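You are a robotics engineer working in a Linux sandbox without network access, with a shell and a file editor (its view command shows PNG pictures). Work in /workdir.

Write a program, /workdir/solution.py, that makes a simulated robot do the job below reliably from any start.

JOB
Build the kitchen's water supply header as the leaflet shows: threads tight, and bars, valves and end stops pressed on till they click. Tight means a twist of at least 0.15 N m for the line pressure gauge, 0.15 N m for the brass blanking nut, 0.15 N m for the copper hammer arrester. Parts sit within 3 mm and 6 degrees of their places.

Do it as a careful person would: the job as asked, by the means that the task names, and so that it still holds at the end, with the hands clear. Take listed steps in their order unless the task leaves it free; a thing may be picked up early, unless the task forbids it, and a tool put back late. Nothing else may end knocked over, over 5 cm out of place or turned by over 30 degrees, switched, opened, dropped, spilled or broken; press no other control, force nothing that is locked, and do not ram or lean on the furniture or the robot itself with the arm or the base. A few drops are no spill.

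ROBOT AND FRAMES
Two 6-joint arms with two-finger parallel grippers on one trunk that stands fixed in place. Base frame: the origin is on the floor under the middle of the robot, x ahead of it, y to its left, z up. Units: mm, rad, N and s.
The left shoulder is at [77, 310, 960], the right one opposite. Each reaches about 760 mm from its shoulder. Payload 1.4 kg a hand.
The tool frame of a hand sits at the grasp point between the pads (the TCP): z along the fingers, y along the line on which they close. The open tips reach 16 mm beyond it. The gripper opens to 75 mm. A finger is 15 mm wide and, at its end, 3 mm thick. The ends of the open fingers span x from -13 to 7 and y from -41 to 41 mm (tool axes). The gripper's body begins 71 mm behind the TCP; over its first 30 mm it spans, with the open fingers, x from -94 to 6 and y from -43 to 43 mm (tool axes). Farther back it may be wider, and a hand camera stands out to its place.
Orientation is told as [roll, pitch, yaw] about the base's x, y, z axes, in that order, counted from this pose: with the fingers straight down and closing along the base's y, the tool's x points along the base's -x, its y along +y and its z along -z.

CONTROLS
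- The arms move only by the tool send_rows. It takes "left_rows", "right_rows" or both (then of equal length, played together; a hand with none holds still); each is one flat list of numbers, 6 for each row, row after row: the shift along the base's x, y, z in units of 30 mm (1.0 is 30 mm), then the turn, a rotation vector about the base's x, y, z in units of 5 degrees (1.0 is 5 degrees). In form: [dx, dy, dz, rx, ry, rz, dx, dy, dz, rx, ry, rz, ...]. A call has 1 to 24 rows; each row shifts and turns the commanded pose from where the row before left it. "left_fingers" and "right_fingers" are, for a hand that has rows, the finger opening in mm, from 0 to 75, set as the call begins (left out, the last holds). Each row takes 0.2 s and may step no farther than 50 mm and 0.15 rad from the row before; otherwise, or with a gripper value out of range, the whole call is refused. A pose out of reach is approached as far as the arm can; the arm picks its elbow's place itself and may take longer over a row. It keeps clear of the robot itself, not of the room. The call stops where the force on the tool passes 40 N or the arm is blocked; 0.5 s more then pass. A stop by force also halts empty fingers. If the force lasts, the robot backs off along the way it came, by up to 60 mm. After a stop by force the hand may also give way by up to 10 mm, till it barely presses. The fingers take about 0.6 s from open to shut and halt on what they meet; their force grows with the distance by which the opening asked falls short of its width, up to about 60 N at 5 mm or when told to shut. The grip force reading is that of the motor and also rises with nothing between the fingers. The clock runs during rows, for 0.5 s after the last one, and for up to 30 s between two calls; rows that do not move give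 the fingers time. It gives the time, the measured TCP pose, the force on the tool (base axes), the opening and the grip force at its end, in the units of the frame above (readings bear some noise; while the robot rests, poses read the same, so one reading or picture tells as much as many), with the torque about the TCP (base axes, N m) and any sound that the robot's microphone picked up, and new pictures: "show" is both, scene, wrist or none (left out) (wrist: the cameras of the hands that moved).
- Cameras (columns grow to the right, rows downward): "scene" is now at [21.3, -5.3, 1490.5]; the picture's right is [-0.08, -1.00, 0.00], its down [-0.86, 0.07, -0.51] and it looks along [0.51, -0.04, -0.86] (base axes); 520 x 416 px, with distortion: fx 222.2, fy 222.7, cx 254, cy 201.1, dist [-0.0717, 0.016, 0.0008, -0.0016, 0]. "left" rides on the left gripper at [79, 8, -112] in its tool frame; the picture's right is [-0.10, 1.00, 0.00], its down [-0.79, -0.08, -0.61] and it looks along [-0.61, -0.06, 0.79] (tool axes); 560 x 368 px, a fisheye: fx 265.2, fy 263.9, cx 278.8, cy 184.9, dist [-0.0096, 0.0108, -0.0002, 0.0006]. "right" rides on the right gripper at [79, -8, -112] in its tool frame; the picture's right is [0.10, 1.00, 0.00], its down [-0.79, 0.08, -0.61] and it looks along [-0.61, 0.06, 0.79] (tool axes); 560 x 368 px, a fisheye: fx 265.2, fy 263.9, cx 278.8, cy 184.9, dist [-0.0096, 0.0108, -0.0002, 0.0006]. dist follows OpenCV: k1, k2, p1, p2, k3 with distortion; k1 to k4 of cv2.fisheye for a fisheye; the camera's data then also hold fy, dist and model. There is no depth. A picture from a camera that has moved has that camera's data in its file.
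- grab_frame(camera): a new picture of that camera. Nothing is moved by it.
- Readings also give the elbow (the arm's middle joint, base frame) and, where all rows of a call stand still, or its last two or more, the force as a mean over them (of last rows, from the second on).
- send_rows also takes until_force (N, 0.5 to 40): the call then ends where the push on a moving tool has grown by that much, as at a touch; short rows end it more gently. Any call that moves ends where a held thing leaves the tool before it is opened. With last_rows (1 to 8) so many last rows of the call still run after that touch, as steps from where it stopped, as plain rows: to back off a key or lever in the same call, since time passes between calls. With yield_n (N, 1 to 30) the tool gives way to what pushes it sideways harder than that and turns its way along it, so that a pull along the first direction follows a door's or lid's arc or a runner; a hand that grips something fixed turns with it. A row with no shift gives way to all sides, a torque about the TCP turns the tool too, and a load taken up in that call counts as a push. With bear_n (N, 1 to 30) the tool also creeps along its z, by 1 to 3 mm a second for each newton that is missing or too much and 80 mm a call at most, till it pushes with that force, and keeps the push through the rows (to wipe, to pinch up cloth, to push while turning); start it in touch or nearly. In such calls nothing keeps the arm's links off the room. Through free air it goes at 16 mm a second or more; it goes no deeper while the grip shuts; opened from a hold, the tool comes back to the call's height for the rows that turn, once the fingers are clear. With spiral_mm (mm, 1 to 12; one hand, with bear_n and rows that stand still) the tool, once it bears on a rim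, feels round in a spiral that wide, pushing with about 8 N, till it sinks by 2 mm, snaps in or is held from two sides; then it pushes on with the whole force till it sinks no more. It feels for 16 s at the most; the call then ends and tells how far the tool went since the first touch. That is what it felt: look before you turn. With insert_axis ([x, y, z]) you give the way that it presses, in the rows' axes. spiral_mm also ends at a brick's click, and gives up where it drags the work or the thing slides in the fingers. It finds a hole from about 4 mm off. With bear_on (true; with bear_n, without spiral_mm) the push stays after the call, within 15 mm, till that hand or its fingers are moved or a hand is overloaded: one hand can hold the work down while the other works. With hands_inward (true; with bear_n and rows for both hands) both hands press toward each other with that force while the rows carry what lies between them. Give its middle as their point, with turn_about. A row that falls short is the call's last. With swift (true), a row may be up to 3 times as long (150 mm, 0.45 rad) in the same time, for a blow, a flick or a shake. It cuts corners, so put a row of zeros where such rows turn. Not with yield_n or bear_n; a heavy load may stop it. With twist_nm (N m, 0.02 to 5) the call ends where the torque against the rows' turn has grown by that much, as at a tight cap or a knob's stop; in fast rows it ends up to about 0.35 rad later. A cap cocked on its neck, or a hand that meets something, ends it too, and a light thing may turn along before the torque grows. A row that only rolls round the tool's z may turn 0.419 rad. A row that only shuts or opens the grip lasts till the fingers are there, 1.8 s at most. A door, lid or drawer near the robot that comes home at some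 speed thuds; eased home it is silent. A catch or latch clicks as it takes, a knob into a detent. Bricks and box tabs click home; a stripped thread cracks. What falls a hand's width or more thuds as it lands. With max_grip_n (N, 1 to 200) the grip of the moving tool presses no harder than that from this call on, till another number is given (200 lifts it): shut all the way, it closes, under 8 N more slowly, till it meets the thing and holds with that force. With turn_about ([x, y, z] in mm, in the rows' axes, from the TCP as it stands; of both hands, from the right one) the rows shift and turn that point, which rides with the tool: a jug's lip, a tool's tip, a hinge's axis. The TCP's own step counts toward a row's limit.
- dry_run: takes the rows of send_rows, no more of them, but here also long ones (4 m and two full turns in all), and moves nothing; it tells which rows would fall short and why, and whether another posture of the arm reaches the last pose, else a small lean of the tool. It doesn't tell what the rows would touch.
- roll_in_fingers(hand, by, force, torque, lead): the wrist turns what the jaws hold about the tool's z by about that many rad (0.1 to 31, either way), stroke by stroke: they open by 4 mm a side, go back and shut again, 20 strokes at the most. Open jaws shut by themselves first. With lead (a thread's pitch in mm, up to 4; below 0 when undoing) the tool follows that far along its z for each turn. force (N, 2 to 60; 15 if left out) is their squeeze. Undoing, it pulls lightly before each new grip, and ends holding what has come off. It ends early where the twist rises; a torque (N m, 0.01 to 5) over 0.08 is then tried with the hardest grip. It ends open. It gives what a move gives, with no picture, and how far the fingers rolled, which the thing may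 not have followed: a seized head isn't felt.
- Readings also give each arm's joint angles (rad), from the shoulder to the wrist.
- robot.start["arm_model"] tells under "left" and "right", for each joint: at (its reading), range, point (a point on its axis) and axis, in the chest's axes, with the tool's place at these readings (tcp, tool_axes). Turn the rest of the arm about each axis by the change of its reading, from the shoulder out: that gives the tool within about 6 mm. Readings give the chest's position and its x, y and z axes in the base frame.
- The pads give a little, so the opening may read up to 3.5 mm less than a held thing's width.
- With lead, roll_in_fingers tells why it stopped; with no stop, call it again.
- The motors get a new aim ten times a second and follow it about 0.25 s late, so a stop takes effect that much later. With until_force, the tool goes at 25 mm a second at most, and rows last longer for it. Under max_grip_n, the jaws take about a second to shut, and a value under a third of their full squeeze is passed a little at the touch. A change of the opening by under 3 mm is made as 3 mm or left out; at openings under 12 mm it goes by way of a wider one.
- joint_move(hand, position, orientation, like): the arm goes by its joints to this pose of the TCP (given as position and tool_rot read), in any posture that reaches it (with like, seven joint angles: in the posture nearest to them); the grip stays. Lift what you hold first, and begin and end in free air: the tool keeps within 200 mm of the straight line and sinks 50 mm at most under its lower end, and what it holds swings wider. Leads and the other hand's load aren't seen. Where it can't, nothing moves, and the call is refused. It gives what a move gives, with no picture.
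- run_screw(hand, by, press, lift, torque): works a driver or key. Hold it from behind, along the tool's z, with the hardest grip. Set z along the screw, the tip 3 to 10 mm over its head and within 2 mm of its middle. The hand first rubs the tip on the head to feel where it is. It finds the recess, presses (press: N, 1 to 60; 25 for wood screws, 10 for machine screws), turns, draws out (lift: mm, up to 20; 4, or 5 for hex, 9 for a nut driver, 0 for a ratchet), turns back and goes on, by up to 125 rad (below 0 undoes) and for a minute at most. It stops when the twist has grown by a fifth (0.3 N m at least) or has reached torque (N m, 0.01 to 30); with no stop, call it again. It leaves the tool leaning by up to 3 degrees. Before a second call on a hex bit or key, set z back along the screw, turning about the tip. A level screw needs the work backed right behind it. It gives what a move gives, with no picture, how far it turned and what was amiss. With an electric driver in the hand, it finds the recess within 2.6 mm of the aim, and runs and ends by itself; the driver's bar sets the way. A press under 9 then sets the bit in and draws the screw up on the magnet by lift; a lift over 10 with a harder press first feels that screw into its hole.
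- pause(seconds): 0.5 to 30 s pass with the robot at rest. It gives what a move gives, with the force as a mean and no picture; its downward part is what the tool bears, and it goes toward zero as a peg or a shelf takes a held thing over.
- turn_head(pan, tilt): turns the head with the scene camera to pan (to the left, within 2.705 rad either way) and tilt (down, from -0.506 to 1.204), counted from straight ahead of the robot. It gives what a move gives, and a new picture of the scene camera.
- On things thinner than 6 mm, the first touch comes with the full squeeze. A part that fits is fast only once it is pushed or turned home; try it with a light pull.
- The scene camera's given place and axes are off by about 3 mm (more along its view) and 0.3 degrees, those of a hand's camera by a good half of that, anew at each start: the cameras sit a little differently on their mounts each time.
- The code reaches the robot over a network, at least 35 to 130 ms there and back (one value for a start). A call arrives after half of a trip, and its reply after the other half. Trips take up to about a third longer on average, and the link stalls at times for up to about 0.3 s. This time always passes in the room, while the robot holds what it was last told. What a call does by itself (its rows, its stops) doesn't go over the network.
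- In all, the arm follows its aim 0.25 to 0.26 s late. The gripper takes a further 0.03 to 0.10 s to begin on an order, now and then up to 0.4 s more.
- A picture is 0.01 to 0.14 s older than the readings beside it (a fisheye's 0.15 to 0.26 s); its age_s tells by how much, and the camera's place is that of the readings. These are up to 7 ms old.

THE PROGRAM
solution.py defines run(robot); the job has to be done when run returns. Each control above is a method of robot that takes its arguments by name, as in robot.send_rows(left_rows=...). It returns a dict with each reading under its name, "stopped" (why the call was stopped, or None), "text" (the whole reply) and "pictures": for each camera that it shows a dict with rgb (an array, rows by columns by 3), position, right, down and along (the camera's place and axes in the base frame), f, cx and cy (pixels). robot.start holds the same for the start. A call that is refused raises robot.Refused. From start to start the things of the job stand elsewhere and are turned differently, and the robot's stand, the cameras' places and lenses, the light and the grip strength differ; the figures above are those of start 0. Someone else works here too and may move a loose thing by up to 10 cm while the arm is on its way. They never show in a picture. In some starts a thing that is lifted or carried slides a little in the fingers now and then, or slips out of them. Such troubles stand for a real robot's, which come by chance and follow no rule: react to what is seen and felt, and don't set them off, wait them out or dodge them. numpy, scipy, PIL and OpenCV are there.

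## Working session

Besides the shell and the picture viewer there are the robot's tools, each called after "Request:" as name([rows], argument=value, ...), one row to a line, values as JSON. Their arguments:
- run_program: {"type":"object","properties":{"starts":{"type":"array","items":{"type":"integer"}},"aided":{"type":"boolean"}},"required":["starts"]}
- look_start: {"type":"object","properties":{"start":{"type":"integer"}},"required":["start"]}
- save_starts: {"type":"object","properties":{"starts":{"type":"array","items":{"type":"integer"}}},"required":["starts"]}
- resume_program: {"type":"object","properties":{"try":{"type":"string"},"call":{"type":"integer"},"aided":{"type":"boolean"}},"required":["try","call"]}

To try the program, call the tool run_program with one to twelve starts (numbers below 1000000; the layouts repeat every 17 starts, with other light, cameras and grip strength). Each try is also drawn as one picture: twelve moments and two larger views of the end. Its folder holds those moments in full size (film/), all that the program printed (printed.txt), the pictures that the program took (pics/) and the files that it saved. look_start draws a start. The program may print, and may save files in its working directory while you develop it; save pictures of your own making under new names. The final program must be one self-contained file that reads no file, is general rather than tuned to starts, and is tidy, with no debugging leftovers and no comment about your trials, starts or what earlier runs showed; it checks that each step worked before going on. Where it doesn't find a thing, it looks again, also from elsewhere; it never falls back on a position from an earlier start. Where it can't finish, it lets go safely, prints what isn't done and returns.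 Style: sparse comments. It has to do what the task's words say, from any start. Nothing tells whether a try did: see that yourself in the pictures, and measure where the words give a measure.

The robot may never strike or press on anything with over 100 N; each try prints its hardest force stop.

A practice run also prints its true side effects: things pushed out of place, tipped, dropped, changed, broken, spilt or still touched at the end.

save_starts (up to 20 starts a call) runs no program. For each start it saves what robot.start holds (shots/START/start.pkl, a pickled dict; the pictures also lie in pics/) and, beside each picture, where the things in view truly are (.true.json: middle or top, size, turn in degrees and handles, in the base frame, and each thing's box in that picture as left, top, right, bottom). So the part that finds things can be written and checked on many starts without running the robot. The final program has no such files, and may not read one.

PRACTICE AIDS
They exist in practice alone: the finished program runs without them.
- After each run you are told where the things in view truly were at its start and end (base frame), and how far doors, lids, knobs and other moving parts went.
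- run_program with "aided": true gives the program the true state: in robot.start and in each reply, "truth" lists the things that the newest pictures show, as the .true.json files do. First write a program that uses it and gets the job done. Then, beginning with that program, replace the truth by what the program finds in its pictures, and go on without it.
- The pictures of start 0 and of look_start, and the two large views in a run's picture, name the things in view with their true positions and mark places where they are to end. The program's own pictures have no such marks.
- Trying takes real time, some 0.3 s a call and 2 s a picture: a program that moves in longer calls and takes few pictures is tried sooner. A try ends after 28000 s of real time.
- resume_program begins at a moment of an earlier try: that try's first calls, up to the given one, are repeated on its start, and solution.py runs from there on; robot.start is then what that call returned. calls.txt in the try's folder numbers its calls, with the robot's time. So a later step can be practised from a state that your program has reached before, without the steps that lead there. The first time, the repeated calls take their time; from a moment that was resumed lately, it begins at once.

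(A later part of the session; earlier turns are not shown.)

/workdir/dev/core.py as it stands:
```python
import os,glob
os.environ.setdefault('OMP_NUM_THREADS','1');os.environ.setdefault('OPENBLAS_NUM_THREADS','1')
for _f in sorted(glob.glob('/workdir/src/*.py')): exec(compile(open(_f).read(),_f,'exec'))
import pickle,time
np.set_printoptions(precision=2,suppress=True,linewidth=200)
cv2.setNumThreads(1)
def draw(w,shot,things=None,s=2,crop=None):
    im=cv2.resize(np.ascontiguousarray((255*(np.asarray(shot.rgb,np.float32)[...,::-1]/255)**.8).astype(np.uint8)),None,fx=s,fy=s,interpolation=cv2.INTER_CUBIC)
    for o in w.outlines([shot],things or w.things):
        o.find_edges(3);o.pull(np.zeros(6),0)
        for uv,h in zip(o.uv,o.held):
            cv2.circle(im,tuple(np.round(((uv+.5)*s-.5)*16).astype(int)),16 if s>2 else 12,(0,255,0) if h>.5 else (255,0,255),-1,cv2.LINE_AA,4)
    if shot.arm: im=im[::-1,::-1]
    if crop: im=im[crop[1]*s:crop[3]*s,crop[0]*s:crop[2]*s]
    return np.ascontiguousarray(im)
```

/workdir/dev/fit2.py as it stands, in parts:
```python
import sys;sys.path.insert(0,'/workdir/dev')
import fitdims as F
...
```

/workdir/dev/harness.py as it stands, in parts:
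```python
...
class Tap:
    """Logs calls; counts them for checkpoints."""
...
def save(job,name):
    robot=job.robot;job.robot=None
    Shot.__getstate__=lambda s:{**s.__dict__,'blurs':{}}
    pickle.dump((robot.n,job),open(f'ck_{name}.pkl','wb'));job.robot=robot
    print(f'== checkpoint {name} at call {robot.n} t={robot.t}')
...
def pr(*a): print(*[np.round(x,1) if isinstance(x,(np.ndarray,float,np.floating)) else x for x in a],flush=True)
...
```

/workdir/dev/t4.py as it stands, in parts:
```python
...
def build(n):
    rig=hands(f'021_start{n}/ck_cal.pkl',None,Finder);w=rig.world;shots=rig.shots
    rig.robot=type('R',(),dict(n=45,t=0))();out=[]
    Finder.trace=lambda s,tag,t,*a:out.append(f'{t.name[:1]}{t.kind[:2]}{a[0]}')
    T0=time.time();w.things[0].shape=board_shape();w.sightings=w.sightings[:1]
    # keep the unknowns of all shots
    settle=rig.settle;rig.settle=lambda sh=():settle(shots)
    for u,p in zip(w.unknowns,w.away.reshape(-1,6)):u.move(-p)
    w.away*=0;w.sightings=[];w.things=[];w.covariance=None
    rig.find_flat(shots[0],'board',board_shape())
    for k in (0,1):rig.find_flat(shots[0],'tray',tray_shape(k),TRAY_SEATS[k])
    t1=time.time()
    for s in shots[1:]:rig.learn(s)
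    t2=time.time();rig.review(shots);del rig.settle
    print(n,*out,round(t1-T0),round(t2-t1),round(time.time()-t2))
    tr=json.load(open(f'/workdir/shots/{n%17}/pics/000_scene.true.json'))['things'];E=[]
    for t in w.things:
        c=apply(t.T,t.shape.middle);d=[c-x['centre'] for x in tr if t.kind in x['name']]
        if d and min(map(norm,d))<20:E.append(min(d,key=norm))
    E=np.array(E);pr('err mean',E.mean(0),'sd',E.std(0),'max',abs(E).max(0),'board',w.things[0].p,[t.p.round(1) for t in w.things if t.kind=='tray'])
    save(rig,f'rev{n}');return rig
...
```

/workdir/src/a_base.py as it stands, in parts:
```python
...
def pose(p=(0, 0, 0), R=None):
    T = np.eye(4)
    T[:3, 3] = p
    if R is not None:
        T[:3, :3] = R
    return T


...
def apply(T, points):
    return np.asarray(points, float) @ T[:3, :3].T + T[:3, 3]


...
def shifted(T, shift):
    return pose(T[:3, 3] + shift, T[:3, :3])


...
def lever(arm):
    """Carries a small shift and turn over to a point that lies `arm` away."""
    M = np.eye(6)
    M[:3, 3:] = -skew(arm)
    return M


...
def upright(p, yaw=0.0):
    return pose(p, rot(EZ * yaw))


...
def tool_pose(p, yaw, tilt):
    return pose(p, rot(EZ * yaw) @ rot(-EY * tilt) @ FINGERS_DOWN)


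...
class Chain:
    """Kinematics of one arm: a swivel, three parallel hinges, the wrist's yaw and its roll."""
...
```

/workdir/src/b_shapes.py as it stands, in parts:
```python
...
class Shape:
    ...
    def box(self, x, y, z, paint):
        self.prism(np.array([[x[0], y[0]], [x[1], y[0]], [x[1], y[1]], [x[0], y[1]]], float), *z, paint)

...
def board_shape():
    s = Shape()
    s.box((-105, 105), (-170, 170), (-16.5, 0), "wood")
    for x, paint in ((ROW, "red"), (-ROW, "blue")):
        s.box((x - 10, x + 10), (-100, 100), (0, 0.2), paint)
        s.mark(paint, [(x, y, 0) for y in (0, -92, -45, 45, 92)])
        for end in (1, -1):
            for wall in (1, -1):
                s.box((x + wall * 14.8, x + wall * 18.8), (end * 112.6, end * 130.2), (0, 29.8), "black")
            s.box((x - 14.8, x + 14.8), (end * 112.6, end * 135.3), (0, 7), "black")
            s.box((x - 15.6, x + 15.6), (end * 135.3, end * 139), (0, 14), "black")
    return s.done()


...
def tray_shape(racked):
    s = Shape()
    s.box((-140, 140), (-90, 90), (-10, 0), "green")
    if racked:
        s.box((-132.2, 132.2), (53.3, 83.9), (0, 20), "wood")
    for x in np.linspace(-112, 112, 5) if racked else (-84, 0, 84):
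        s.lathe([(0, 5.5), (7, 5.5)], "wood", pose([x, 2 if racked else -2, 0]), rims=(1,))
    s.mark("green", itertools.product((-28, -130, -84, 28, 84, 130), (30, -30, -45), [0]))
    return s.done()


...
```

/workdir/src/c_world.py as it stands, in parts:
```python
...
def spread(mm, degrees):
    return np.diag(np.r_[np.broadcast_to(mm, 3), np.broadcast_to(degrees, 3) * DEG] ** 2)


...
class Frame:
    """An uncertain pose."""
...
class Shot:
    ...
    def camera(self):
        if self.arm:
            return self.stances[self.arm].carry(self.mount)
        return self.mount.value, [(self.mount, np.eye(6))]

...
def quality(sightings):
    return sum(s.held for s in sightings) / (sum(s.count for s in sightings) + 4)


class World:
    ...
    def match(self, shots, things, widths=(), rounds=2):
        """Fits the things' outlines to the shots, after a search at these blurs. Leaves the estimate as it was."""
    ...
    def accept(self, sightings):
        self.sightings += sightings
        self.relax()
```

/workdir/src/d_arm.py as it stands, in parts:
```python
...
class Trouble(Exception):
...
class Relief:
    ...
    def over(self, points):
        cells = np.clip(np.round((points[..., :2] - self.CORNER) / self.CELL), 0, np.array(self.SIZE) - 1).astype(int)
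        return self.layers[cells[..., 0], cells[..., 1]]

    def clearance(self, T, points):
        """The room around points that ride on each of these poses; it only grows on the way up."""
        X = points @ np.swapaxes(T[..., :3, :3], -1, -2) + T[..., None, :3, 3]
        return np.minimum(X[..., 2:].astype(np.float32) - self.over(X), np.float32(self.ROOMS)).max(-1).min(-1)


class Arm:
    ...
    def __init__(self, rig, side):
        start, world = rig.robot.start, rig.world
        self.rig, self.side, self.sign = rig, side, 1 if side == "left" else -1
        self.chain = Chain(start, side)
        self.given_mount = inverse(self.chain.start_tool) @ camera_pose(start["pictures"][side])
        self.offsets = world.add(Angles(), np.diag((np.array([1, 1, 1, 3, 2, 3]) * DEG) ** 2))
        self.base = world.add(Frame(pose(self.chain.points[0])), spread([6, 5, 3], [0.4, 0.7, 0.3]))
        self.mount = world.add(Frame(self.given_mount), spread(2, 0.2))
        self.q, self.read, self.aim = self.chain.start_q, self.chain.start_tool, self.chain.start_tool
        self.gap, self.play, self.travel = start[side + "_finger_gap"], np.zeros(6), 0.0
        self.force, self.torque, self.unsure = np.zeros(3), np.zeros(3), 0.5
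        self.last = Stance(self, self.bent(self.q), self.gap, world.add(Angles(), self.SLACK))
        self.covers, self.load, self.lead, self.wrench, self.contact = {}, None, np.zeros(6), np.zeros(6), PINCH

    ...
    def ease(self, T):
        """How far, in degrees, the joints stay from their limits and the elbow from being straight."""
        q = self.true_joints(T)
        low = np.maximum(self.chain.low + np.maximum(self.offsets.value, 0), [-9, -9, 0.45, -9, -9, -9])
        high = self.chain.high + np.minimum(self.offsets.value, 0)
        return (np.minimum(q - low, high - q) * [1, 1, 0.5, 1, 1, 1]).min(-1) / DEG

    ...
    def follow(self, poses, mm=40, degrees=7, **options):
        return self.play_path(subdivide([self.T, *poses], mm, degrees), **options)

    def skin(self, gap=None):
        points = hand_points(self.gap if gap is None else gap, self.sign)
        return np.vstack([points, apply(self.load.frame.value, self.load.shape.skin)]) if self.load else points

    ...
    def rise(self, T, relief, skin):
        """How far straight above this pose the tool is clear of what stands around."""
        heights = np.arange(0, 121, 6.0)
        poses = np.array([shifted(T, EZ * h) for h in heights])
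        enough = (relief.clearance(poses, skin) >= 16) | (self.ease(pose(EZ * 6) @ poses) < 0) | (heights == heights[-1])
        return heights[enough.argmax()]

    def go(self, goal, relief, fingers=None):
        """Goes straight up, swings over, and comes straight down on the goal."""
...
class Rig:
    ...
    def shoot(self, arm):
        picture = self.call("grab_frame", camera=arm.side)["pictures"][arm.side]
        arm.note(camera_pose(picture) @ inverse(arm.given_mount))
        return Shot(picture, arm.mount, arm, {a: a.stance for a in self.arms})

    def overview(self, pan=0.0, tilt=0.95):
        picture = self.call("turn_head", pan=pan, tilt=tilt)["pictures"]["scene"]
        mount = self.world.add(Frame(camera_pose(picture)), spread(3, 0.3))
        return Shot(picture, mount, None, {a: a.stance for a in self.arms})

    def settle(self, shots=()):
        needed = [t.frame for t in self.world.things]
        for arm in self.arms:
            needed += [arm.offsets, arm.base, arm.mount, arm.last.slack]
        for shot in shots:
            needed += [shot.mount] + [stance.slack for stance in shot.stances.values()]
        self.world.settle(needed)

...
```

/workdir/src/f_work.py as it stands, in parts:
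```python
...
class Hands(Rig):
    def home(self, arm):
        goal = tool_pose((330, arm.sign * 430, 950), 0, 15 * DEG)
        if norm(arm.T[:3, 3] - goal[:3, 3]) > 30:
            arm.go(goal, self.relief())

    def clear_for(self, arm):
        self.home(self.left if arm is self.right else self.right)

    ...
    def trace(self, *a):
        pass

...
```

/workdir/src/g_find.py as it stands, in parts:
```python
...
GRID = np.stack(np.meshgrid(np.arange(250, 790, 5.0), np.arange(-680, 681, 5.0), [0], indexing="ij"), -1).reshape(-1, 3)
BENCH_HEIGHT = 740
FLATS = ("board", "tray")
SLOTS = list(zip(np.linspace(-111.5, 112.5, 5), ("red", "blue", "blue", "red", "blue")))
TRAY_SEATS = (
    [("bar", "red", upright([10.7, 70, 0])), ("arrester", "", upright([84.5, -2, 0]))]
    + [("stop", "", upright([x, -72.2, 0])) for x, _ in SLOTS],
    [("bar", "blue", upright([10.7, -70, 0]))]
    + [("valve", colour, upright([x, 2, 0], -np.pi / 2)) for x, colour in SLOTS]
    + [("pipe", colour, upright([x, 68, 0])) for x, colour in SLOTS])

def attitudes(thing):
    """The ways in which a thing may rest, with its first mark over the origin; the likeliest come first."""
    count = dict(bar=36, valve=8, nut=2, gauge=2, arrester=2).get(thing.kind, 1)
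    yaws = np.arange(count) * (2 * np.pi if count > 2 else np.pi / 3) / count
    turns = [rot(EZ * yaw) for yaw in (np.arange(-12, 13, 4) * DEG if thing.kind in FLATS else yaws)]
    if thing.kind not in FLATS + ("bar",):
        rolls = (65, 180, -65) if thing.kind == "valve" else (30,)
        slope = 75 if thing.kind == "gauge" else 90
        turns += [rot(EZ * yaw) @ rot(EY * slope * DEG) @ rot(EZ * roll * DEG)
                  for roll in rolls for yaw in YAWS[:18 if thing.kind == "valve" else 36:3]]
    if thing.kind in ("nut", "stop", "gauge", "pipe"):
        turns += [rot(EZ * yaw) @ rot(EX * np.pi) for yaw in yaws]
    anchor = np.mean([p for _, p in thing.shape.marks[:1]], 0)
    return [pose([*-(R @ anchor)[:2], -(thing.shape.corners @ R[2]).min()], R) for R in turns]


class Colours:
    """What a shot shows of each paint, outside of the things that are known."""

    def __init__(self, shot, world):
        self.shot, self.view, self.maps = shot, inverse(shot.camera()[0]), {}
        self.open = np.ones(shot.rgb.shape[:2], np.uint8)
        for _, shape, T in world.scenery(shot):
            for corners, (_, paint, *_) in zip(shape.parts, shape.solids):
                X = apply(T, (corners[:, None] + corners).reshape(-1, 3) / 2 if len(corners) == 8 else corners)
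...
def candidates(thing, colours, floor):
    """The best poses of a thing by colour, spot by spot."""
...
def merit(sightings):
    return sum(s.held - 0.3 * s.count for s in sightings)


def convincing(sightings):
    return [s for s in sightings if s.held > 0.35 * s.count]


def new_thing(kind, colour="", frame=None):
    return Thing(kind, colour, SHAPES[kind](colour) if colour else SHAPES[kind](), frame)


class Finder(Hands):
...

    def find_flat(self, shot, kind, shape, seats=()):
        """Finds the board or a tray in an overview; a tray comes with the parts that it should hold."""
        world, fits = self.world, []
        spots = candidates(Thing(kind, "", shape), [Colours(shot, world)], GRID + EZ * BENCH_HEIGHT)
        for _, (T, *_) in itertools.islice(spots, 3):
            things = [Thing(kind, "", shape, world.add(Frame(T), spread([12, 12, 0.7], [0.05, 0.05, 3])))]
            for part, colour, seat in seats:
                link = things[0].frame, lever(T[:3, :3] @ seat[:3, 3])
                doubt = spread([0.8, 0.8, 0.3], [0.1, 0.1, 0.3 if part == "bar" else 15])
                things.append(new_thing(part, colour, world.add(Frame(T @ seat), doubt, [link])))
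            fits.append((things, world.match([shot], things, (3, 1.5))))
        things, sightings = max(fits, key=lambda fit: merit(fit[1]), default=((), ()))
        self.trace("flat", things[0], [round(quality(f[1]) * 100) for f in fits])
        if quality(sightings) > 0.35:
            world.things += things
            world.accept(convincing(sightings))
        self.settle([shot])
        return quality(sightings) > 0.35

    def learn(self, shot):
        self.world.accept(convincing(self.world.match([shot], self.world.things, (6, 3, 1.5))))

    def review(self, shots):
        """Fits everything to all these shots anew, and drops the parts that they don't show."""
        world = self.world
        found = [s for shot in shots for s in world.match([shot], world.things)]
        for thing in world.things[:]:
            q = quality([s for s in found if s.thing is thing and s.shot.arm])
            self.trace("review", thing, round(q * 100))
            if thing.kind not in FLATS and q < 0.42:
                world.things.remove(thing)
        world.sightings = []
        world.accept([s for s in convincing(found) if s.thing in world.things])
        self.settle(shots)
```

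View /workdir/v/a.png

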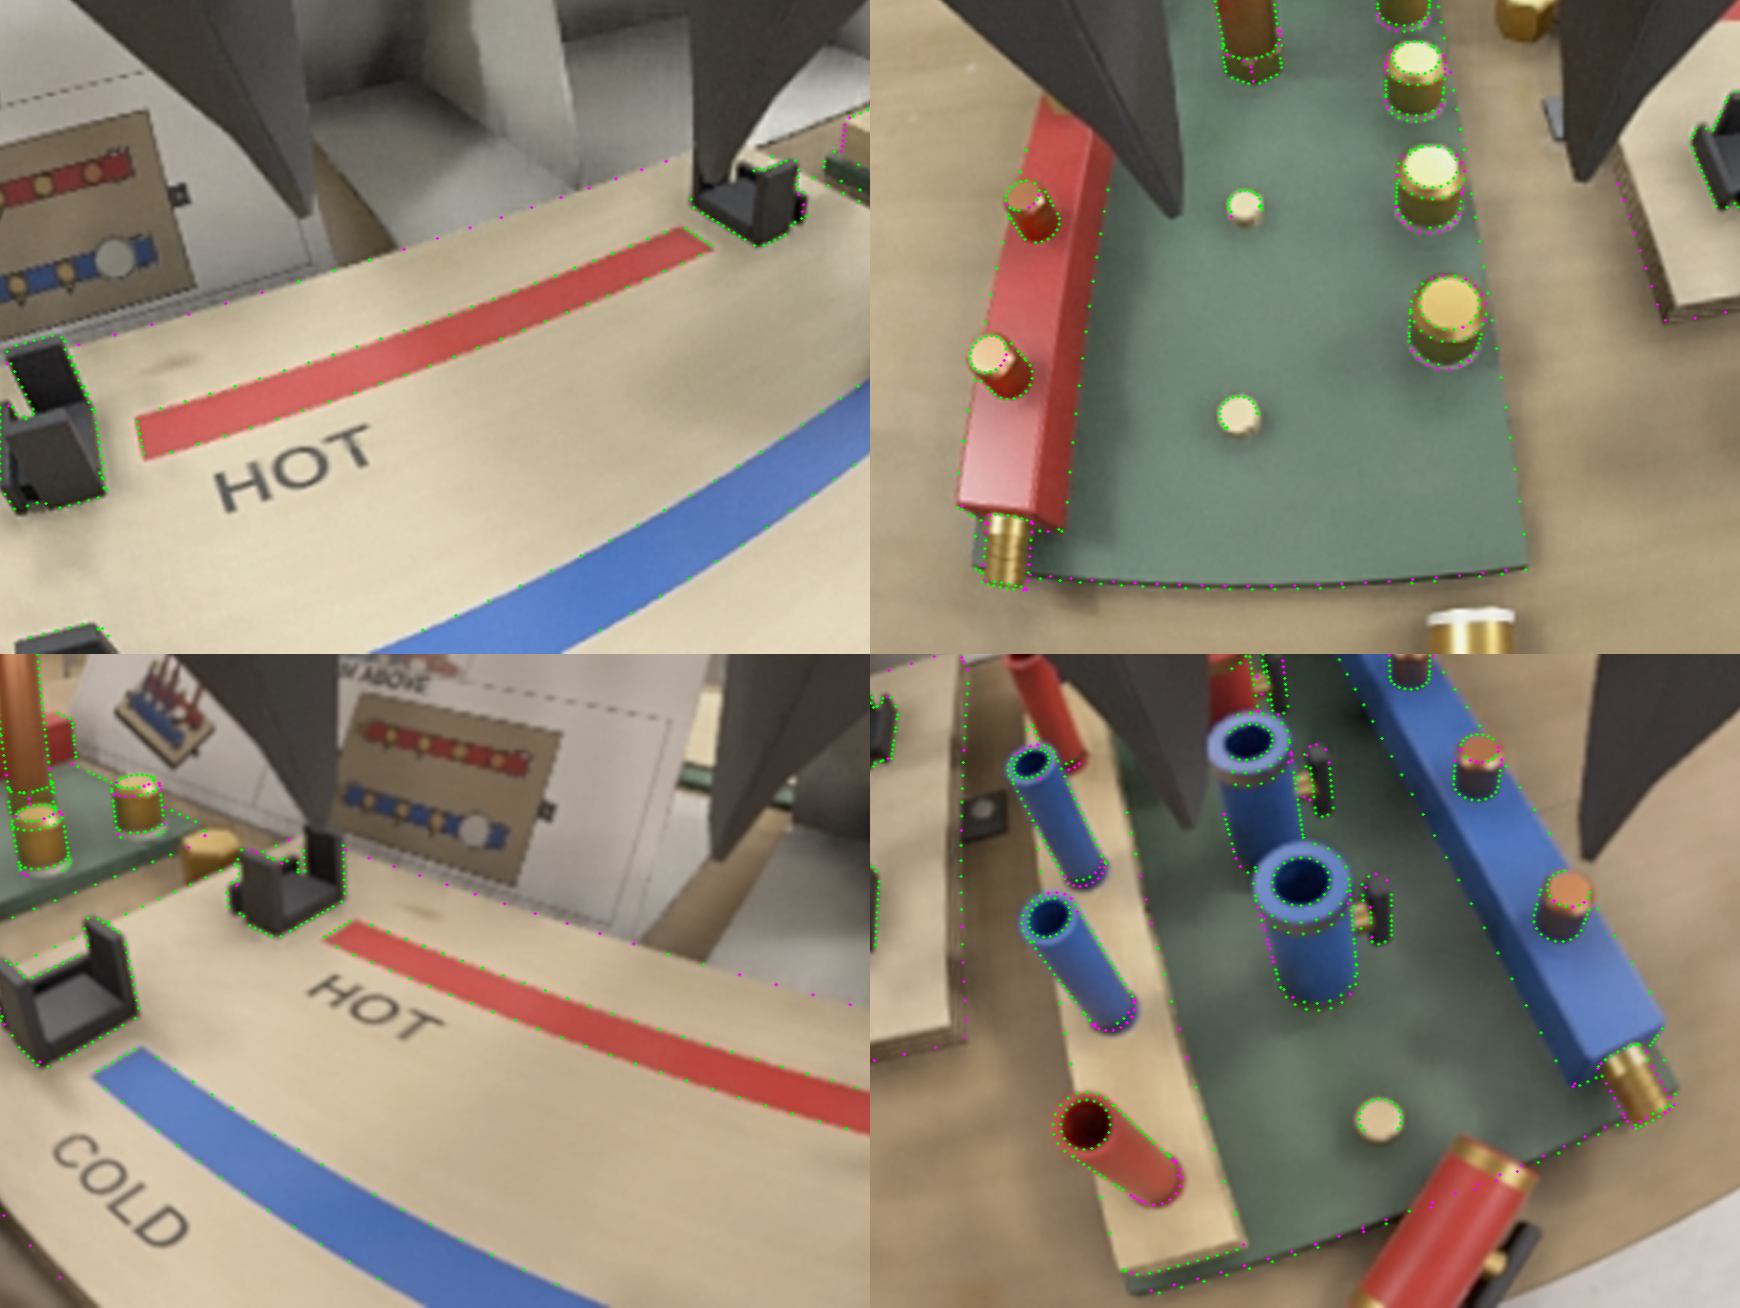

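```bash
cd /workdir; python3 - <<'E'
p='/workdir/src/b_shapes.py';s=open(p).read()
s=s.replace("s.box((-105, 105), (-170, 170), (-16.5, 0)","s.box((-104.2, 104.2), (-170.2, 170.2), (-16, 0)")
s=s.replace("(x - 10, x + 10)","(x - 9.8, x + 9.8)").replace("(x + wall * 14.8, x + wall * 18.8), (end * 112.6, end * 130.2), (0, 29.8)","(x + wall * 14.8, x + wall * 18.9), (end * 112.6, end * 130), (0, 29.5)")
s=s.replace("(end * 112.6, end * 135.3), (0, 7)","(end * 112.6, end * 136.8), (0, 7.1)").replace("(x - 15.6, x + 15.6), (end * 135.3, end * 139), (0, 14)","(x - 18.2, x + 18.2), (end * 136.8, end * 139.5), (0, 12.1)")
s=s.replace("(-132.2, 132.2), (53.3, 83.9), (0, 20)","(-134.8, 134.8), (51.2, 84.8), (0, 19)").replace("[(0, 5.5), (7, 5.5)]","[(0, 6.1), (9.4, 6.1)]").replace("(-90, 90), (-10, 0)","(-90, 90), (-9.2, 0)")
s=s.replace("\nPORTS =","\nBENCH_HEIGHT = 740\nPORTS =")
open(p,'w').write(s)
p='/workdir/src/g_find.py';s=open(p).read()
s=s.replace("BENCH_HEIGHT = 740\n","")
s=s.replace("np.linspace(-111.5, 112.5, 5)","np.linspace(-112, 112, 5)").replace("upright([10.7, 70, 0])","upright([10, 70, 0.5])").replace("upright([84.5, -2, 0])","upright([84.3, -2, 0.4])").replace("upright([x, -72.2, 0])","upright([x, -72, 0.4])").replace("upright([10.7, -70, 0])","upright([10.3, -70.3, 0.6])").replace("upright([x, 2, 0], -np.pi / 2)","upright([x + 0.4, 2, 0.4], -np.pi / 2)")
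a=s.index('def attitudes');b=s.index('class Colours')
s=s[:a]+'''def attitudes(thing):
    """The ways in which a thing may rest, with its first mark over the origin."""
    yaws = np.arange(-12, 13, 4) * DEG if thing.kind in FLATS else YAWS if thing.kind == "bar" else [0]
    turns = [rot(EZ * yaw) for yaw in yaws]
    if thing.kind not in FLATS + ("bar",):
        lying = rot(EY * (65 if thing.kind == "gauge" else 90) * DEG) @ rot(EZ * np.pi / 2)
        turns += [rot(EZ * yaw) @ lying for yaw in YAWS[:36 if thing.kind == "gauge" else 18:3]]
    return [pose([*-(R @ thing.shape.marks[0][1])[:2], -(thing.shape.corners @ R[2]).min()], R) for R in turns]


def variants(thing, T):
    """The poses that fill about the same room as this one."""
    spins = dict(valve=YAWS[::3], nut=YAWS[:6:3], gauge=YAWS[:6:3], arrester=YAWS[:6:3]).get(thing.kind, [0])
    ends = [np.eye(4), pose(EZ * 2 * thing.shape.middle[2], rot(EX * np.pi))]
    if thing.kind in ("valve", "gauge", "bar") or thing.kind == "arrester" and T[2, 2] > 0.9:
        ends.pop()
    return [T @ end @ upright(0, spin) for end in ends for spin in spins]


'''+s[b:]
s+='''
    def survey(self):
        """Finds the board and the trays, and learns the arms' errors from close views of them."""
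        for arm in self.arms:
            arm.follow([shifted(arm.T, EZ * max(0, 950 - arm.T[2, 3])), arm.home])
        flats = [("board", board_shape()), *(("tray", tray_shape(i), TRAY_SEATS[i]) for i in (0, 1))]
        shots = []
        for view in HEAD_VIEWS:
            if flats:
                shots.append(self.overview(*view))
            while flats and self.find_flat(shots, *flats[0]):
                flats.pop(0)
        if flats:
            raise Trouble(f"a {flats[0][0]} is nowhere in sight")
        board, *trays = self.world.things[:1] + [t for t in self.world.things if t.kind == "tray"]
        for arm in self.arms:
            tray = max(trays, key=lambda t: arm.sign * t.p[1])
            for middle, views in ((board.p, BOARD_VIEWS), (tray.p, TRAY_VIEWS)):
                for x, y, z, yaw, tilt in views:
                    poses = (tool_pose(middle + [x, arm.sign * y, z], arm.sign * yaw * DEG, t * DEG) for t in range(tilt, 66, 5))
                    for T in itertools.islice((T for T in poses if arm.ease(T) > 0), 1):
                        arm.follow([T], rest=1)
                        shots.append(self.shoot(arm))
                        self.learn(shots[-1], (6, 3, 1.5))
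            arm.follow([arm.home])
        self.review(shots)
        return shots

    def viewpoints(self, point):
        """An arm, and two poses from which its camera has a close, free view of a point."""
        relief = self.relief()
        ways = np.array(list(itertools.product((0, 45, 90), TILTS[:11] - 5 * DEG, YAWS)))
        poses = np.array([tool_pose(point, yaw, tilt) @ pose([-20, 0, -100 - 25 * tilt - extra]) for extra, tilt, yaw in ways])
        choices = []
        for arm in self.arms:
            eyes = (poses @ arm.given_mount)[:, :3, 3]
            sight = point + (eyes - point)[:, None] * np.linspace(0.05, 0.8, 40)[:, None]
            costs = ways[:, 0] / 60 + ways[:, 1] ** 2 + 3 * (relief.over(sight)[..., 0] > sight[..., 2]).any(1)
            costs[(arm.ease(poses) < 3) | (relief.clearance(poses, arm.skin(75)) < 15)] = np.inf
            first = costs.argmin()
            again = costs + 3 * np.maximum(1 - norm(eyes - eyes[first], axis=1) / 150, 0)
            choices.append((costs.min() + again.min(), arm, poses[[first, again.argmin()]]))
        cost, arm, views = min(choices, key=lambda choice: choice[0])
        return arm, views if np.isfinite(cost) else []

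    def close_shots(self, point, count=2):
        arm, views = self.viewpoints(point)
        shots = []
        for T in views[:count]:
            self.clear_for(arm)
            arm.go(T, self.relief(), 75)
            shots.append(self.shoot(arm))
            self.learn(shots[-1])
        return shots

    def fit(self, thing, poses, shots, widths):
        """Fits a thing's outline from each of these poses; gives the best pose, its frame and its sightings."""
        fits = []
        for T in poses:
            if abs(T[2, 2]) > 0.99 and thing.kind != "bar":
                doubt = spread([3, 3, 0.7], [0.3, 0.3, 15])
            else:
                arm = lever(-T[:3, :3] @ thing.shape.middle)
                doubt = arm @ spread([4, 4, 3], 5 if thing.kind == "bar" else 12) @ arm.T
            thing.frame = self.world.add(Frame(T), doubt)
            found = self.world.match(shots, [thing], widths)
            fits.append((found[0].shot.camera()[0] @ found[0].T if found else T, thing.frame, found))
        return max(fits, key=lambda fit: merit(fit[2]))

    def make_out(self, thing, poses, shots):
        T, *_ = self.fit(thing, poses, shots, (3, 1.5))
        return self.fit(thing, variants(thing, T), shots, (1.5,))[1:]

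    def examine(self, thing, point, shots):
        """Tells if these close shots show the thing near this point, and takes it in if so."""
        floor = self.floor()
        floor = floor[norm((floor - point)[:, :2], axis=1) < 30 + thing.shape.reach]
        for _, poses in itertools.islice(candidates(thing, [Colours(s, self.world) for s in shots], floor), 2):
            thing.frame, found = self.make_out(thing, poses, shots)
            twin = dict(nut="stop", stop="nut").get(thing.kind)
            rival = self.make_out(new_thing(twin), poses, shots)[1] if twin and quality(found) > 0.43 else []
            self.trace("examine", thing, thing.p, thing.T[:3, 2], len(poses), round(quality(found) * 100), round(merit(found)), round(merit(rival)))
            if quality(found) > 0.43 and merit(found) > max(merit(rival), 15):
                self.world.things.append(thing)
                self.world.accept(found)
                return True
        return False

    def searches(self, shots):
        """Sets of shots in which to look for a lost thing, each more thorough than the last."""
        yield shots
        for view in HEAD_VIEWS[:2]:
            for arm in self.arms:
                self.go_home(arm)
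            yield [self.overview(*view)]
        for side, x in itertools.product((1, -1), (-160, 30)):
            yield [shot for y in (40, 200, 360, 500)
                   for shot in self.close_shots(np.array([self.world.things[0].p[0] + x, side * y, BENCH_HEIGHT + 20]), 1)]

    def find(self, thing, shots=()):
        """Looks for a thing that isn't where it should be, first in these shots."""
        if thing in self.world.things:
            self.world.things.remove(thing)
        tried = []
        for wide in self.searches(list(shots)):
            spots = candidates(thing, [Colours(s, self.world) for s in wide], self.floor()) if wide else ()
            for point, _ in list(itertools.islice(spots, 3)):
                if all(norm(point - other) > 20 for other in tried):
                    tried.append(point)
                    close = self.close_shots(point)
                    found = close and self.examine(thing, point, close)
                    self.settle(shots)
                    if found:
                        return
        raise Trouble(f"the {thing.name} can't be found")
'''
s=s.replace('''    def learn(self, shot):
        self.world.accept(convincing(self.world.match([shot], self.world.things, (6, 3, 1.5))))''','''    def learn(self, shot, widths=()):
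        self.world.accept(convincing(self.world.match([shot], self.world.things, widths)))''')
s=s.replace('''    def find_flat(self, shot, kind, shape, seats=()):
        """Finds the board or a tray in an overview; a tray comes with the parts that it should hold."""
        world, fits = self.world, []''','''    def find_flat(self, shots, kind, shape, seats=()):
        """Finds the board or a tray in the last overview; a tray comes with the parts that it should hold."""
        world, shot, fits = self.world, shots[-1], []''').replace("        self.settle([shot])\n        return quality","        self.settle(shots)\n        return quality")
s=s.replace('''FLATS = ("board", "tray")
''','''FLATS = ("board", "tray")
HEAD_VIEWS = ((0, 0.95), (0.3, 1.1), (-0.3, 0.85))
BOARD_VIEWS = ((-60, 90, 172, -30, 12), (10, 60, 142, -55, 42), (30, 70, 122, 5, 42), (-20, 10, 102, -25, 30), (-170, 130, 122, -45, 5))
TRAY_VIEWS = ((40, -10, 150, -30, 35), (30, 30, 150, 30, 30), (-70, 20, 150, 0, 5), (-140, -40, 130, 25, 0), (-110, 90, 130, -30, 5))
''')
open(p,'w').write(s)
p='/workdir/src/f_work.py';s=open(p).read()
s=s.replace('''    def home(self, arm):
        goal = tool_pose((330, arm.sign * 430, 950), 0, 15 * DEG)
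        if norm(arm.T[:3, 3] - goal[:3, 3]) > 30:
            arm.go(goal, self.relief())
''','''    def go_home(self, arm):
        if norm(arm.T[:3, 3] - arm.home[:3, 3]) > 30:
            arm.go(arm.home, self.relief())
''').replace("self.home(self.left if","self.go_home(self.left if")
open(p,'w').write(s)
p='/workdir/src/d_arm.py';s=open(p).read()
s=s.replace('''        self.chain = Chain(start, side)
''','''        self.chain, self.home = Chain(start, side), tool_pose((280, self.sign * 465, 965), 0, 5 * DEG)
''')
s=s.replace('''        enough = (relief.clearance(poses, skin) >= 16) | (self.ease''','''        high = apply(T, skin)[:, 2].min() + heights > BENCH_HEIGHT + 60
        enough = high & (relief.clearance(poses, skin) >= 16) | (self.ease''')
open(p,'w').write(s)
E
cat > solution.py <<'E'
import sys; sys.path.insert(0,'/workdir/dev')
from harness import *
import json
def run(robot):
    robot=Tap(robot,verbose=True); rig=Finder(robot); w=rig.world
    out=[];tr=Hands.trace;Hands.trace=lambda s,tag,t,*a:out.append(f'{t.name[:1]}{t.kind[:2]}{a[0]}')
    shots=rig.survey();print(*out);Hands.trace=tr;rig.shots=shots;save(rig,'survey')
    for kind,col,n in (('bar','red',1),('bar','blue',1),('arrester','',1),('gauge','',1),('valve','red',2),('valve','blue',3),('pipe','red',2),('pipe','blue',3),('nut','',1),('stop','',5)):
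        for i in range(n-sum((t.kind,t.colour)==(kind,col) for t in w.things)):
            t=new_thing(kind,col);rig.find(t,shots);pr('FOUND',t.name,apply(t.T,t.shape.middle),'tilt',np.arccos(t.T[2,2])/DEG,'x',t.T[:3,0],'t',robot.t)
    rig.shots=[];rig.settle();save(rig,'found')
E
```

```text
(no output)
```

Request:
run_program(starts=[40,46,48,43])

```text
start 40: the program ran to its end; ended at 134 s after 65 calls; force stops 0; side effects: none; picture: runs/022_start40/film.png
truly, at the start (base frame, mm): red test pipe middle [412.0, -253.0, 787.0], turned -94.0 degrees; red test pipe middle [579.0, -264.0, 787.0], turned -94.0 degrees; blue test pipe middle [468.0, -256.0, 787.0], turned -94.0 degrees; blue test pipe middle [635.0, -268.0, 787.0], turned -94.0 degrees; blue test pipe middle [524.0, -260.0, 787.0], turned -94.0 degrees; red header bar middle [524.0, 406.0, 773.0], turned -6.0 degrees; red push-fit valve middle [357.0, -318.0, 754.0], turned 144.0 degrees; brass end stop middle [399.0, 276.0, 763.0], turned -96.0 degrees; red push-fit valve middle [575.0, -336.0, 779.0], turned -4.0 degrees; brass end stop middle [566.0, 259.0, 763.0], turned -96.0 degrees; blue header bar middle [531.0, -436.0, 771.0], turned 19.0 degrees; blue push-fit valve middle [463.0, -328.0, 779.0], turned -4.0 degrees; brass end stop middle [455.0, 270.0, 763.0], turned -96.0 degrees; blue push-fit valve middle [630.0, -339.0, 779.0], turned -4.0 degrees; brass end stop middle [622.0, 253.0, 763.0], turned -96.0 degrees; blue push-fit valve middle [519.0, -332.0, 779.0], turned -4.0 degrees
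truly, at the end (base frame, mm): red test pipe middle [412.0, -253.0, 787.0], turned -94.0 degrees; red test pipe middle [579.0, -264.0, 787.0], turned -94.0 degrees; blue test pipe middle [468.0, -256.0, 787.0], turned -94.0 degrees; blue test pipe middle [635.0, -268.0, 787.0], turned -94.0 degrees; blue test pipe middle [524.0, -260.0, 787.0], turned -94.0 degrees; red header bar middle [524.0, 406.0, 773.0], turned -6.0 degrees; red push-fit valve middle [357.0, -318.0, 754.0], turned 144.0 degrees; brass end stop middle [399.0, 276.0, 763.0], turned -96.0 degrees; red push-fit valve middle [575.0, -336.0, 779.0], turned -4.0 degrees; brass end stop middle [566.0, 259.0, 763.0], turned -96.0 degrees; blue header bar middle [531.0, -436.0, 771.0], turned 19.0 degrees; blue push-fit valve middle [463.0, -328.0, 779.0], turned -4.0 degrees; brass end stop middle [455.0, 270.0, 763.0], turned -96.0 degrees; blue push-fit valve middle [630.0, -339.0, 779.0], turned -4.0 degrees; brass end stop middle [622.0, 253.0, 763.0], turned -96.0 degrees; blue push-fit valve middle [519.0, -332.0, 779.0], turned -4.0 degrees
bbo[71, 15] ttr[68, 33, 32] ttr[18, 51, 16] bbo70 ttr70 rba61 aar65 sst47 sst59 sst59 sst58 sst61 ttr61 bba14 rva6 bva63 bva62 rva63 bva64 rpi51 bpi58 bpi57 rpi57 bpi62
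== checkpoint survey at call 45 t=70.1
  #50 t=84.9 examine blue bar [ 542.3 -431.3  754.4] [-0.  -0.1  1. ] 6 55 81 0
FOUND blue bar [ 551.8 -430.8  778. ] tilt 7.6 x [-0.9 -0.3 -0.1] t 84.9
  #55 t=101.4 examine gauge [412.3 176.2 739.8] [0. 0. 1.] 10 77 54 0
FOUND gauge [412.3 176.4 763.9] tilt 0.4 x [ 1.   0.1 -0. ] t 101.4
  #60 t=116.8 examine red valve [ 329.5 -329.3  744.7] [0.9 0.2 0.3] 5 70 97 0
FOUND red valve [ 356.4 -319.3  751.9] tilt 71.8 x [-0.   0.9 -0.3] t 116.8
  #65 t=133.8 examine nut [432.8  69.4 739.3] [-0.  0.  1.] 7 56 36 10
FOUND nut [432.8  69.5 750.7] tilt 0.5 x [ 1.   0.1 -0. ] t 133.8
== checkpoint found at call 65 t=133.8

start 46: the program ran to its end; ended at 131 s after 63 calls; force stops 0; side effects: none; picture: runs/022_start46/film.png
truly, at the start (base frame, mm): red test pipe middle [401.0, -225.0, 787.0], turned -87.0 degrees; red test pipe middle [569.0, -217.0, 787.0], turned -87.0 degrees; blue test pipe middle [457.0, -222.0, 787.0], turned -87.0 degrees; blue test pipe middle [624.0, -214.0, 787.0], turned -87.0 degrees; blue test pipe middle [513.0, -219.0, 787.0], turned -87.0 degrees; red header bar middle [514.0, 393.0, 773.0], turned 1.0 degrees; red push-fit valve middle [367.0, -293.0, 754.0], turned 177.0 degrees; brass end stop middle [407.0, 249.0, 763.0], turned -89.0 degrees; red push-fit valve middle [572.0, -288.0, 779.0], turned 3.0 degrees; brass end stop middle [575.0, 253.0, 763.0], turned -89.0 degrees; blue header bar middle [519.0, -357.0, 773.0], turned 3.0 degrees; blue push-fit valve middle [460.0, -294.0, 779.0], turned 3.0 degrees; brass end stop middle [463.0, 250.0, 763.0], turned -89.0 degrees; blue push-fit valve middle [647.0, -278.0, 763.0], turned -1.0 degrees; brass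 end stop middle [631.0, 254.0, 763.0], turned -89.0 degrees; blue push-fit valve middle [516.0, -291.0, 779.0], turned 3.0 degrees
truly, at the end (base frame, mm): red test pipe middle [401.0, -225.0, 787.0], turned -87.0 degrees; red test pipe middle [569.0, -217.0, 787.0], turned -87.0 degrees; blue test pipe middle [457.0, -222.0, 787.0], turned -87.0 degrees; blue test pipe middle [624.0, -214.0, 787.0], turned -87.0 degrees; blue test pipe middle [513.0, -219.0, 787.0], turned -87.0 degrees; red header bar middle [514.0, 393.0, 773.0], turned 1.0 degrees; red push-fit valve middle [367.0, -293.0, 754.0], turned 177.0 degrees; brass end stop middle [407.0, 249.0, 763.0], turned -89.0 degrees; red push-fit valve middle [572.0, -288.0, 779.0], turned 3.0 degrees; brass end stop middle [575.0, 253.0, 763.0], turned -89.0 degrees; blue header bar middle [519.0, -357.0, 773.0], turned 3.0 degrees; blue push-fit valve middle [460.0, -294.0, 779.0], turned 3.0 degrees; brass end stop middle [463.0, 250.0, 763.0], turned -89.0 degrees; blue push-fit valve middle [647.0, -278.0, 763.0], turned -1.0 degrees; brass end stop middle [631.0, 254.0, 763.0], turned -89.0 degrees; blue push-fit valve middle [516.0, -291.0, 779.0], turned 3.0 degrees
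bbo[72, 14, 7] ttr[69, 35, 38] ttr[16, 61, 13] bbo73 ttr67 rba67 aar64 sst61 sst61 sst66 sst62 sst66 ttr70 bba63 rva8 bva72 bva74 rva72 bva16 rpi58 bpi60 bpi51 rpi63 bpi63
== checkpoint survey at call 45 t=73.0
  #49 t=85.5 examine gauge [443.6 156.  739.6] [0. 0. 1.] 13 74 51 0
FOUND gauge [443.7 156.  763.6] tilt 0.3 x [ 1.   0.2 -0. ] t 85.5
  #54 t=100.5 examine red valve [ 357.7 -322.5  752.1] [ 0.  1. -0.] 4 69 94 0
FOUND red valve [ 364.9 -293.8  753.2] tilt 90.4 x [ 1.  -0.   0.3] t 100.5
  #58 t=112.1 examine blue valve [ 650.7 -308.   761.5] [0. 1. 0.] 7 68 77 0
FOUND blue valve [ 645.3 -278.8  762. ] tilt 89.6 x [-1.  0.  0.] t 112.1
  #63 t=131.2 examine nut [550.8 296.4 749. ] [-0. -0.  1.] 7 59 42 5
FOUND nut [550.8 296.3 760.4] tilt 0.3 x [ 0.9 -0.5  0. ] t 131.2
== checkpoint found at call 63 t=131.2

start 48: the program ran to its end; ended at 130 s after 63 calls; force stops 0; side effects: none; picture: runs/022_start48/film.png
truly, at the start (base frame, mm): red test pipe middle [412.0, -184.0, 787.0], turned -88.0 degrees; red test pipe middle [580.0, -179.0, 787.0], turned -88.0 degrees; blue test pipe middle [468.0, -183.0, 787.0], turned -88.0 degrees; blue test pipe middle [636.0, -177.0, 787.0], turned -88.0 degrees; blue test pipe middle [524.0, -181.0, 787.0], turned -88.0 degrees; red header bar middle [546.0, 444.0, 773.0], turned -2.0 degrees; red push-fit valve middle [369.0, -259.0, 755.0], turned -165.0 degrees; brass end stop middle [377.0, 310.0, 752.0], turned 84.0 degrees; red push-fit valve middle [582.0, -251.0, 779.0], turned 2.0 degrees; brass end stop middle [599.0, 300.0, 763.0], turned -92.0 degrees; blue header bar middle [528.0, -319.0, 773.0], turned 2.0 degrees; blue push-fit valve middle [470.0, -255.0, 779.0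], turned 2.0 degrees; brass end stop middle [487.0, 304.0, 763.0], turned -92.0 degrees; blue push-fit valve middle [638.0, -249.0, 779.0], turned 2.0 degrees; brass end stop middle [655.0, 298.0, 763.0], turned -92.0 degrees; blue push-fit valve middle [526.0, -253.0, 779.0], turned 2.0 degrees
truly, at the end (base frame, mm): red test pipe middle [412.0, -184.0, 787.0], turned -88.0 degrees; red test pipe middle [580.0, -179.0, 787.0], turned -88.0 degrees; blue test pipe middle [468.0, -183.0, 787.0], turned -88.0 degrees; blue test pipe middle [636.0, -177.0, 787.0], turned -88.0 degrees; blue test pipe middle [524.0, -181.0, 787.0], turned -88.0 degrees; red header bar middle [546.0, 444.0, 773.0], turned -2.0 degrees; red push-fit valve middle [369.0, -259.0, 755.0], turned -165.0 degrees; brass end stop middle [377.0, 310.0, 752.0], turned 84.0 degrees; red push-fit valve middle [582.0, -251.0, 779.0], turned 2.0 degrees; brass end stop middle [599.0, 300.0, 763.0], turned -92.0 degrees; blue header bar middle [528.0, -319.0, 773.0], turned 2.0 degrees; blue push-fit valve middle [470.0, -255.0, 779.0], turned 2.0 degrees; brass end stop middle [487.0, 304.0, 763.0], turned -92.0 degrees; blue push-fit valve middle [638.0, -249.0, 779.0], turned 2.0 degrees; brass end stop middle [655.0, 298.0, 763.0], turned -92.0 degrees; blue push-fit valve middle [526.0, -253.0, 779.0], turned 2.0 degrees
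bbo[71, 22] ttr[63, 35, 35] ttr[19, 56, 12] bbo73 ttr72 rba65 aar69 sst5 sst68 sst66 sst67 sst67 ttr68 bba62 rva9 bva70 bva67 rva64 bva70 rpi57 bpi62 bpi60 rpi60 bpi59
== checkpoint survey at call 45 t=72.8
  #49 t=86.9 examine gauge [457.8 125.  738.9] [ 0. -0.  1.] 12 78 54 0
FOUND gauge [457.9 124.9 763.1] tilt 0.4 x [ 1. -0. -0.] t 86.9
  #54 t=102.3 examine red valve [ 390.7 -277.8  763.9] [-0.6  0.8 -0.2] 5 70 102 0
FOUND red valve [ 369.7 -259.1  754.8] tilt 102.9 x [-0.6 -0.6 -0.4] t 102.3
  #59 t=117.8 examine nut [655.6 238.2 739.2] [0. 0. 1.] 7 65 52 9
FOUND nut [655.6 238.2 750.5] tilt 0.1 x [ 0.9 -0.4  0. ] t 117.8
  #63 t=130.3 examine stop [392.2 309.2 751.8] [-1.   0.1  0. ] 7 72 58 29
FOUND stop [379.3 310.6 752.1] tilt 88.6 x [-0.1 -1.  -0. ] t 130.3
== checkpoint found at call 63 t=130.3

start 43: the program ran to its end; ended at 234 s after 103 calls; force stops 0; side effects: none; picture: runs/022_start43/film.png
truly, at the start (base frame, mm): red test pipe middle [410.0, -193.0, 787.0], turned -95.0 degrees; red test pipe middle [577.0, -208.0, 787.0], turned -95.0 degrees; blue test pipe middle [466.0, -198.0, 787.0], turned -95.0 degrees; blue test pipe middle [633.0, -213.0, 787.0], turned -95.0 degrees; blue test pipe middle [521.0, -203.0, 787.0], turned -95.0 degrees; red header bar middle [522.0, 412.0, 773.0], turned -2.0 degrees; red push-fit valve middle [403.0, -264.0, 779.0], turned -5.0 degrees; brass end stop middle [407.0, 274.0, 763.0], turned -92.0 degrees; red push-fit valve middle [570.0, -280.0, 779.0], turned -5.0 degrees; brass end stop middle [575.0, 269.0, 763.0], turned -92.0 degrees; blue header bar middle [508.0, -340.0, 773.0], turned -5.0 degrees; blue push-fit valve middle [459.0, -270.0, 779.0], turned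 -5.0 degrees; brass end stop middle [463.0, 272.0, 763.0], turned -92.0 degrees; blue push-fit valve middle [626.0, -285.0, 779.0], turned -5.0 degrees; brass end stop middle [687.0, 263.0, 752.0], turned 94.0 degrees; blue push-fit valve middle [515.0, -275.0, 779.0], turned -5.0 degrees
truly, at the end (base frame, mm): red test pipe middle [410.0, -193.0, 787.0], turned -95.0 degrees; red test pipe middle [577.0, -208.0, 787.0], turned -95.0 degrees; blue test pipe middle [466.0, -198.0, 787.0], turned -95.0 degrees; blue test pipe middle [633.0, -213.0, 787.0], turned -95.0 degrees; blue test pipe middle [521.0, -203.0, 787.0], turned -95.0 degrees; red header bar middle [522.0, 412.0, 773.0], turned -2.0 degrees; red push-fit valve middle [403.0, -264.0, 779.0], turned -5.0 degrees; brass end stop middle [407.0, 274.0, 763.0], turned -92.0 degrees; red push-fit valve middle [570.0, -280.0, 779.0], turned -5.0 degrees; brass end stop middle [575.0, 269.0, 763.0], turned -92.0 degrees; blue header bar middle [508.0, -340.0, 773.0], turned -5.0 degrees; blue push-fit valve middle [459.0, -270.0, 779.0], turned -5.0 degrees; brass end stop middle [463.0, 272.0, 763.0], turned -92.0 degrees; blue push-fit valve middle [626.0, -285.0, 779.0], turned -5.0 degrees; brass end stop middle [687.0, 263.0, 752.0], turned 94.0 degrees; blue push-fit valve middle [515.0, -275.0, 779.0], turned -5.0 degrees
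bbo[72, 14] ttr[65, 39, 34] ttr[20, 63, 17] bbo73 ttr77 rba72 aar75 sst68 sst70 sst70 sst69 sst8 ttr72 bba66 rva72 bva69 bva70 rva70 bva72 rpi58 bpi64 bpi63 rpi63 bpi63
== checkpoint survey at call 45 t=73.3
  #49 t=84.4 examine gauge [ 664.2 -626.6  756.9] [-0.8 -0.5  0.4] 8 10 -29 0
  #49 t=84.4 examine gauge [ 659.4 -675.1  760.3] [-0.8  0.6  0.3] 11 12 -19 0
  #53 t=93.2 examine gauge [ 672.7 -700.9  759.1] [-0.7  0.7  0.3] 9 11 -21 0
  #53 t=93.2 examine gauge [ 664.2 -671.9  761.9] [-0.5  0.8  0.2] 13 19 -15 0
  #57 t=102.6 examine gauge [ 580.6 -634.8  761.8] [1.  0.2 0.2] 7 11 -20 0
  #57 t=102.6 examine gauge [ 600.5 -661.2  751.2] [0.9 0.1 0.3] 8 14 -20 0
  #63 t=115.9 examine gauge [ 658.8 -697.9  764.9] [-0.7  0.6  0.3] 9 13 -20 0
  #63 t=115.9 examine gauge [ 660.6 -682.9  752.9] [-0.7  0.3  0.6] 13 10 -19 0
  #67 t=124.6 examine gauge [ 658.4 -630.4  752.5] [-0.8  0.4  0.5] 13 6 -24 0
  #67 t=124.6 examine gauge [ 576.7 -618.8  764.4] [1.  0.  0.1] 3 11 -24 0
  #73 t=140.3 examine gauge [ 212.3 -631.7  751.2] [0.8 0.2 0.6] 13 2 -26 0
  #73 t=140.3 examine gauge [ 315.4 -612.   739.9] [0. 0. 1.] 13 3 -27 0
  #77 t=154.6 examine gauge [ 625.8 -636.8  754. ] [-0.8  0.5  0.5] 13 4 -26 0
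  #77 t=154.6 examine gauge [ 589.9 -687.6  755.1] [0.2 0.8 0.5] 12 8 -33 0
  #81 t=169.3 examine gauge [ 291.9 -572.3  739.8] [-0. -0.  1.] 13 3 -30 0
  #81 t=169.3 examine gauge [ 273.8 -544.7  756.7] [0.9 0.  0.4] 12 16 -24 0
  #95 t=205.2 examine gauge [416.4 493.9 739.3] [0. 0. 1.] 12 77 51 0
FOUND gauge [416.5 494.  763.6] tilt 0.5 x [ 0.9  0.5 -0. ] t 205.2
  #99 t=220.6 examine nut [415.5 132.6 739.4] [-0. -0.  1.] 7 67 55 7
FOUND nut [415.4 132.6 750.7] tilt 0.2 x [0.8 0.6 0. ] t 220.6
  #103 t=233.4 examine stop [670.2 269.2 750.5] [ 1. -0.  0.] 7 73 70 53
FOUND stop [683.2 268.9 750.6] tilt 89.5 x [0.  1.  0.1] t 233.4
== checkpoint found at call 103 t=233.4
```

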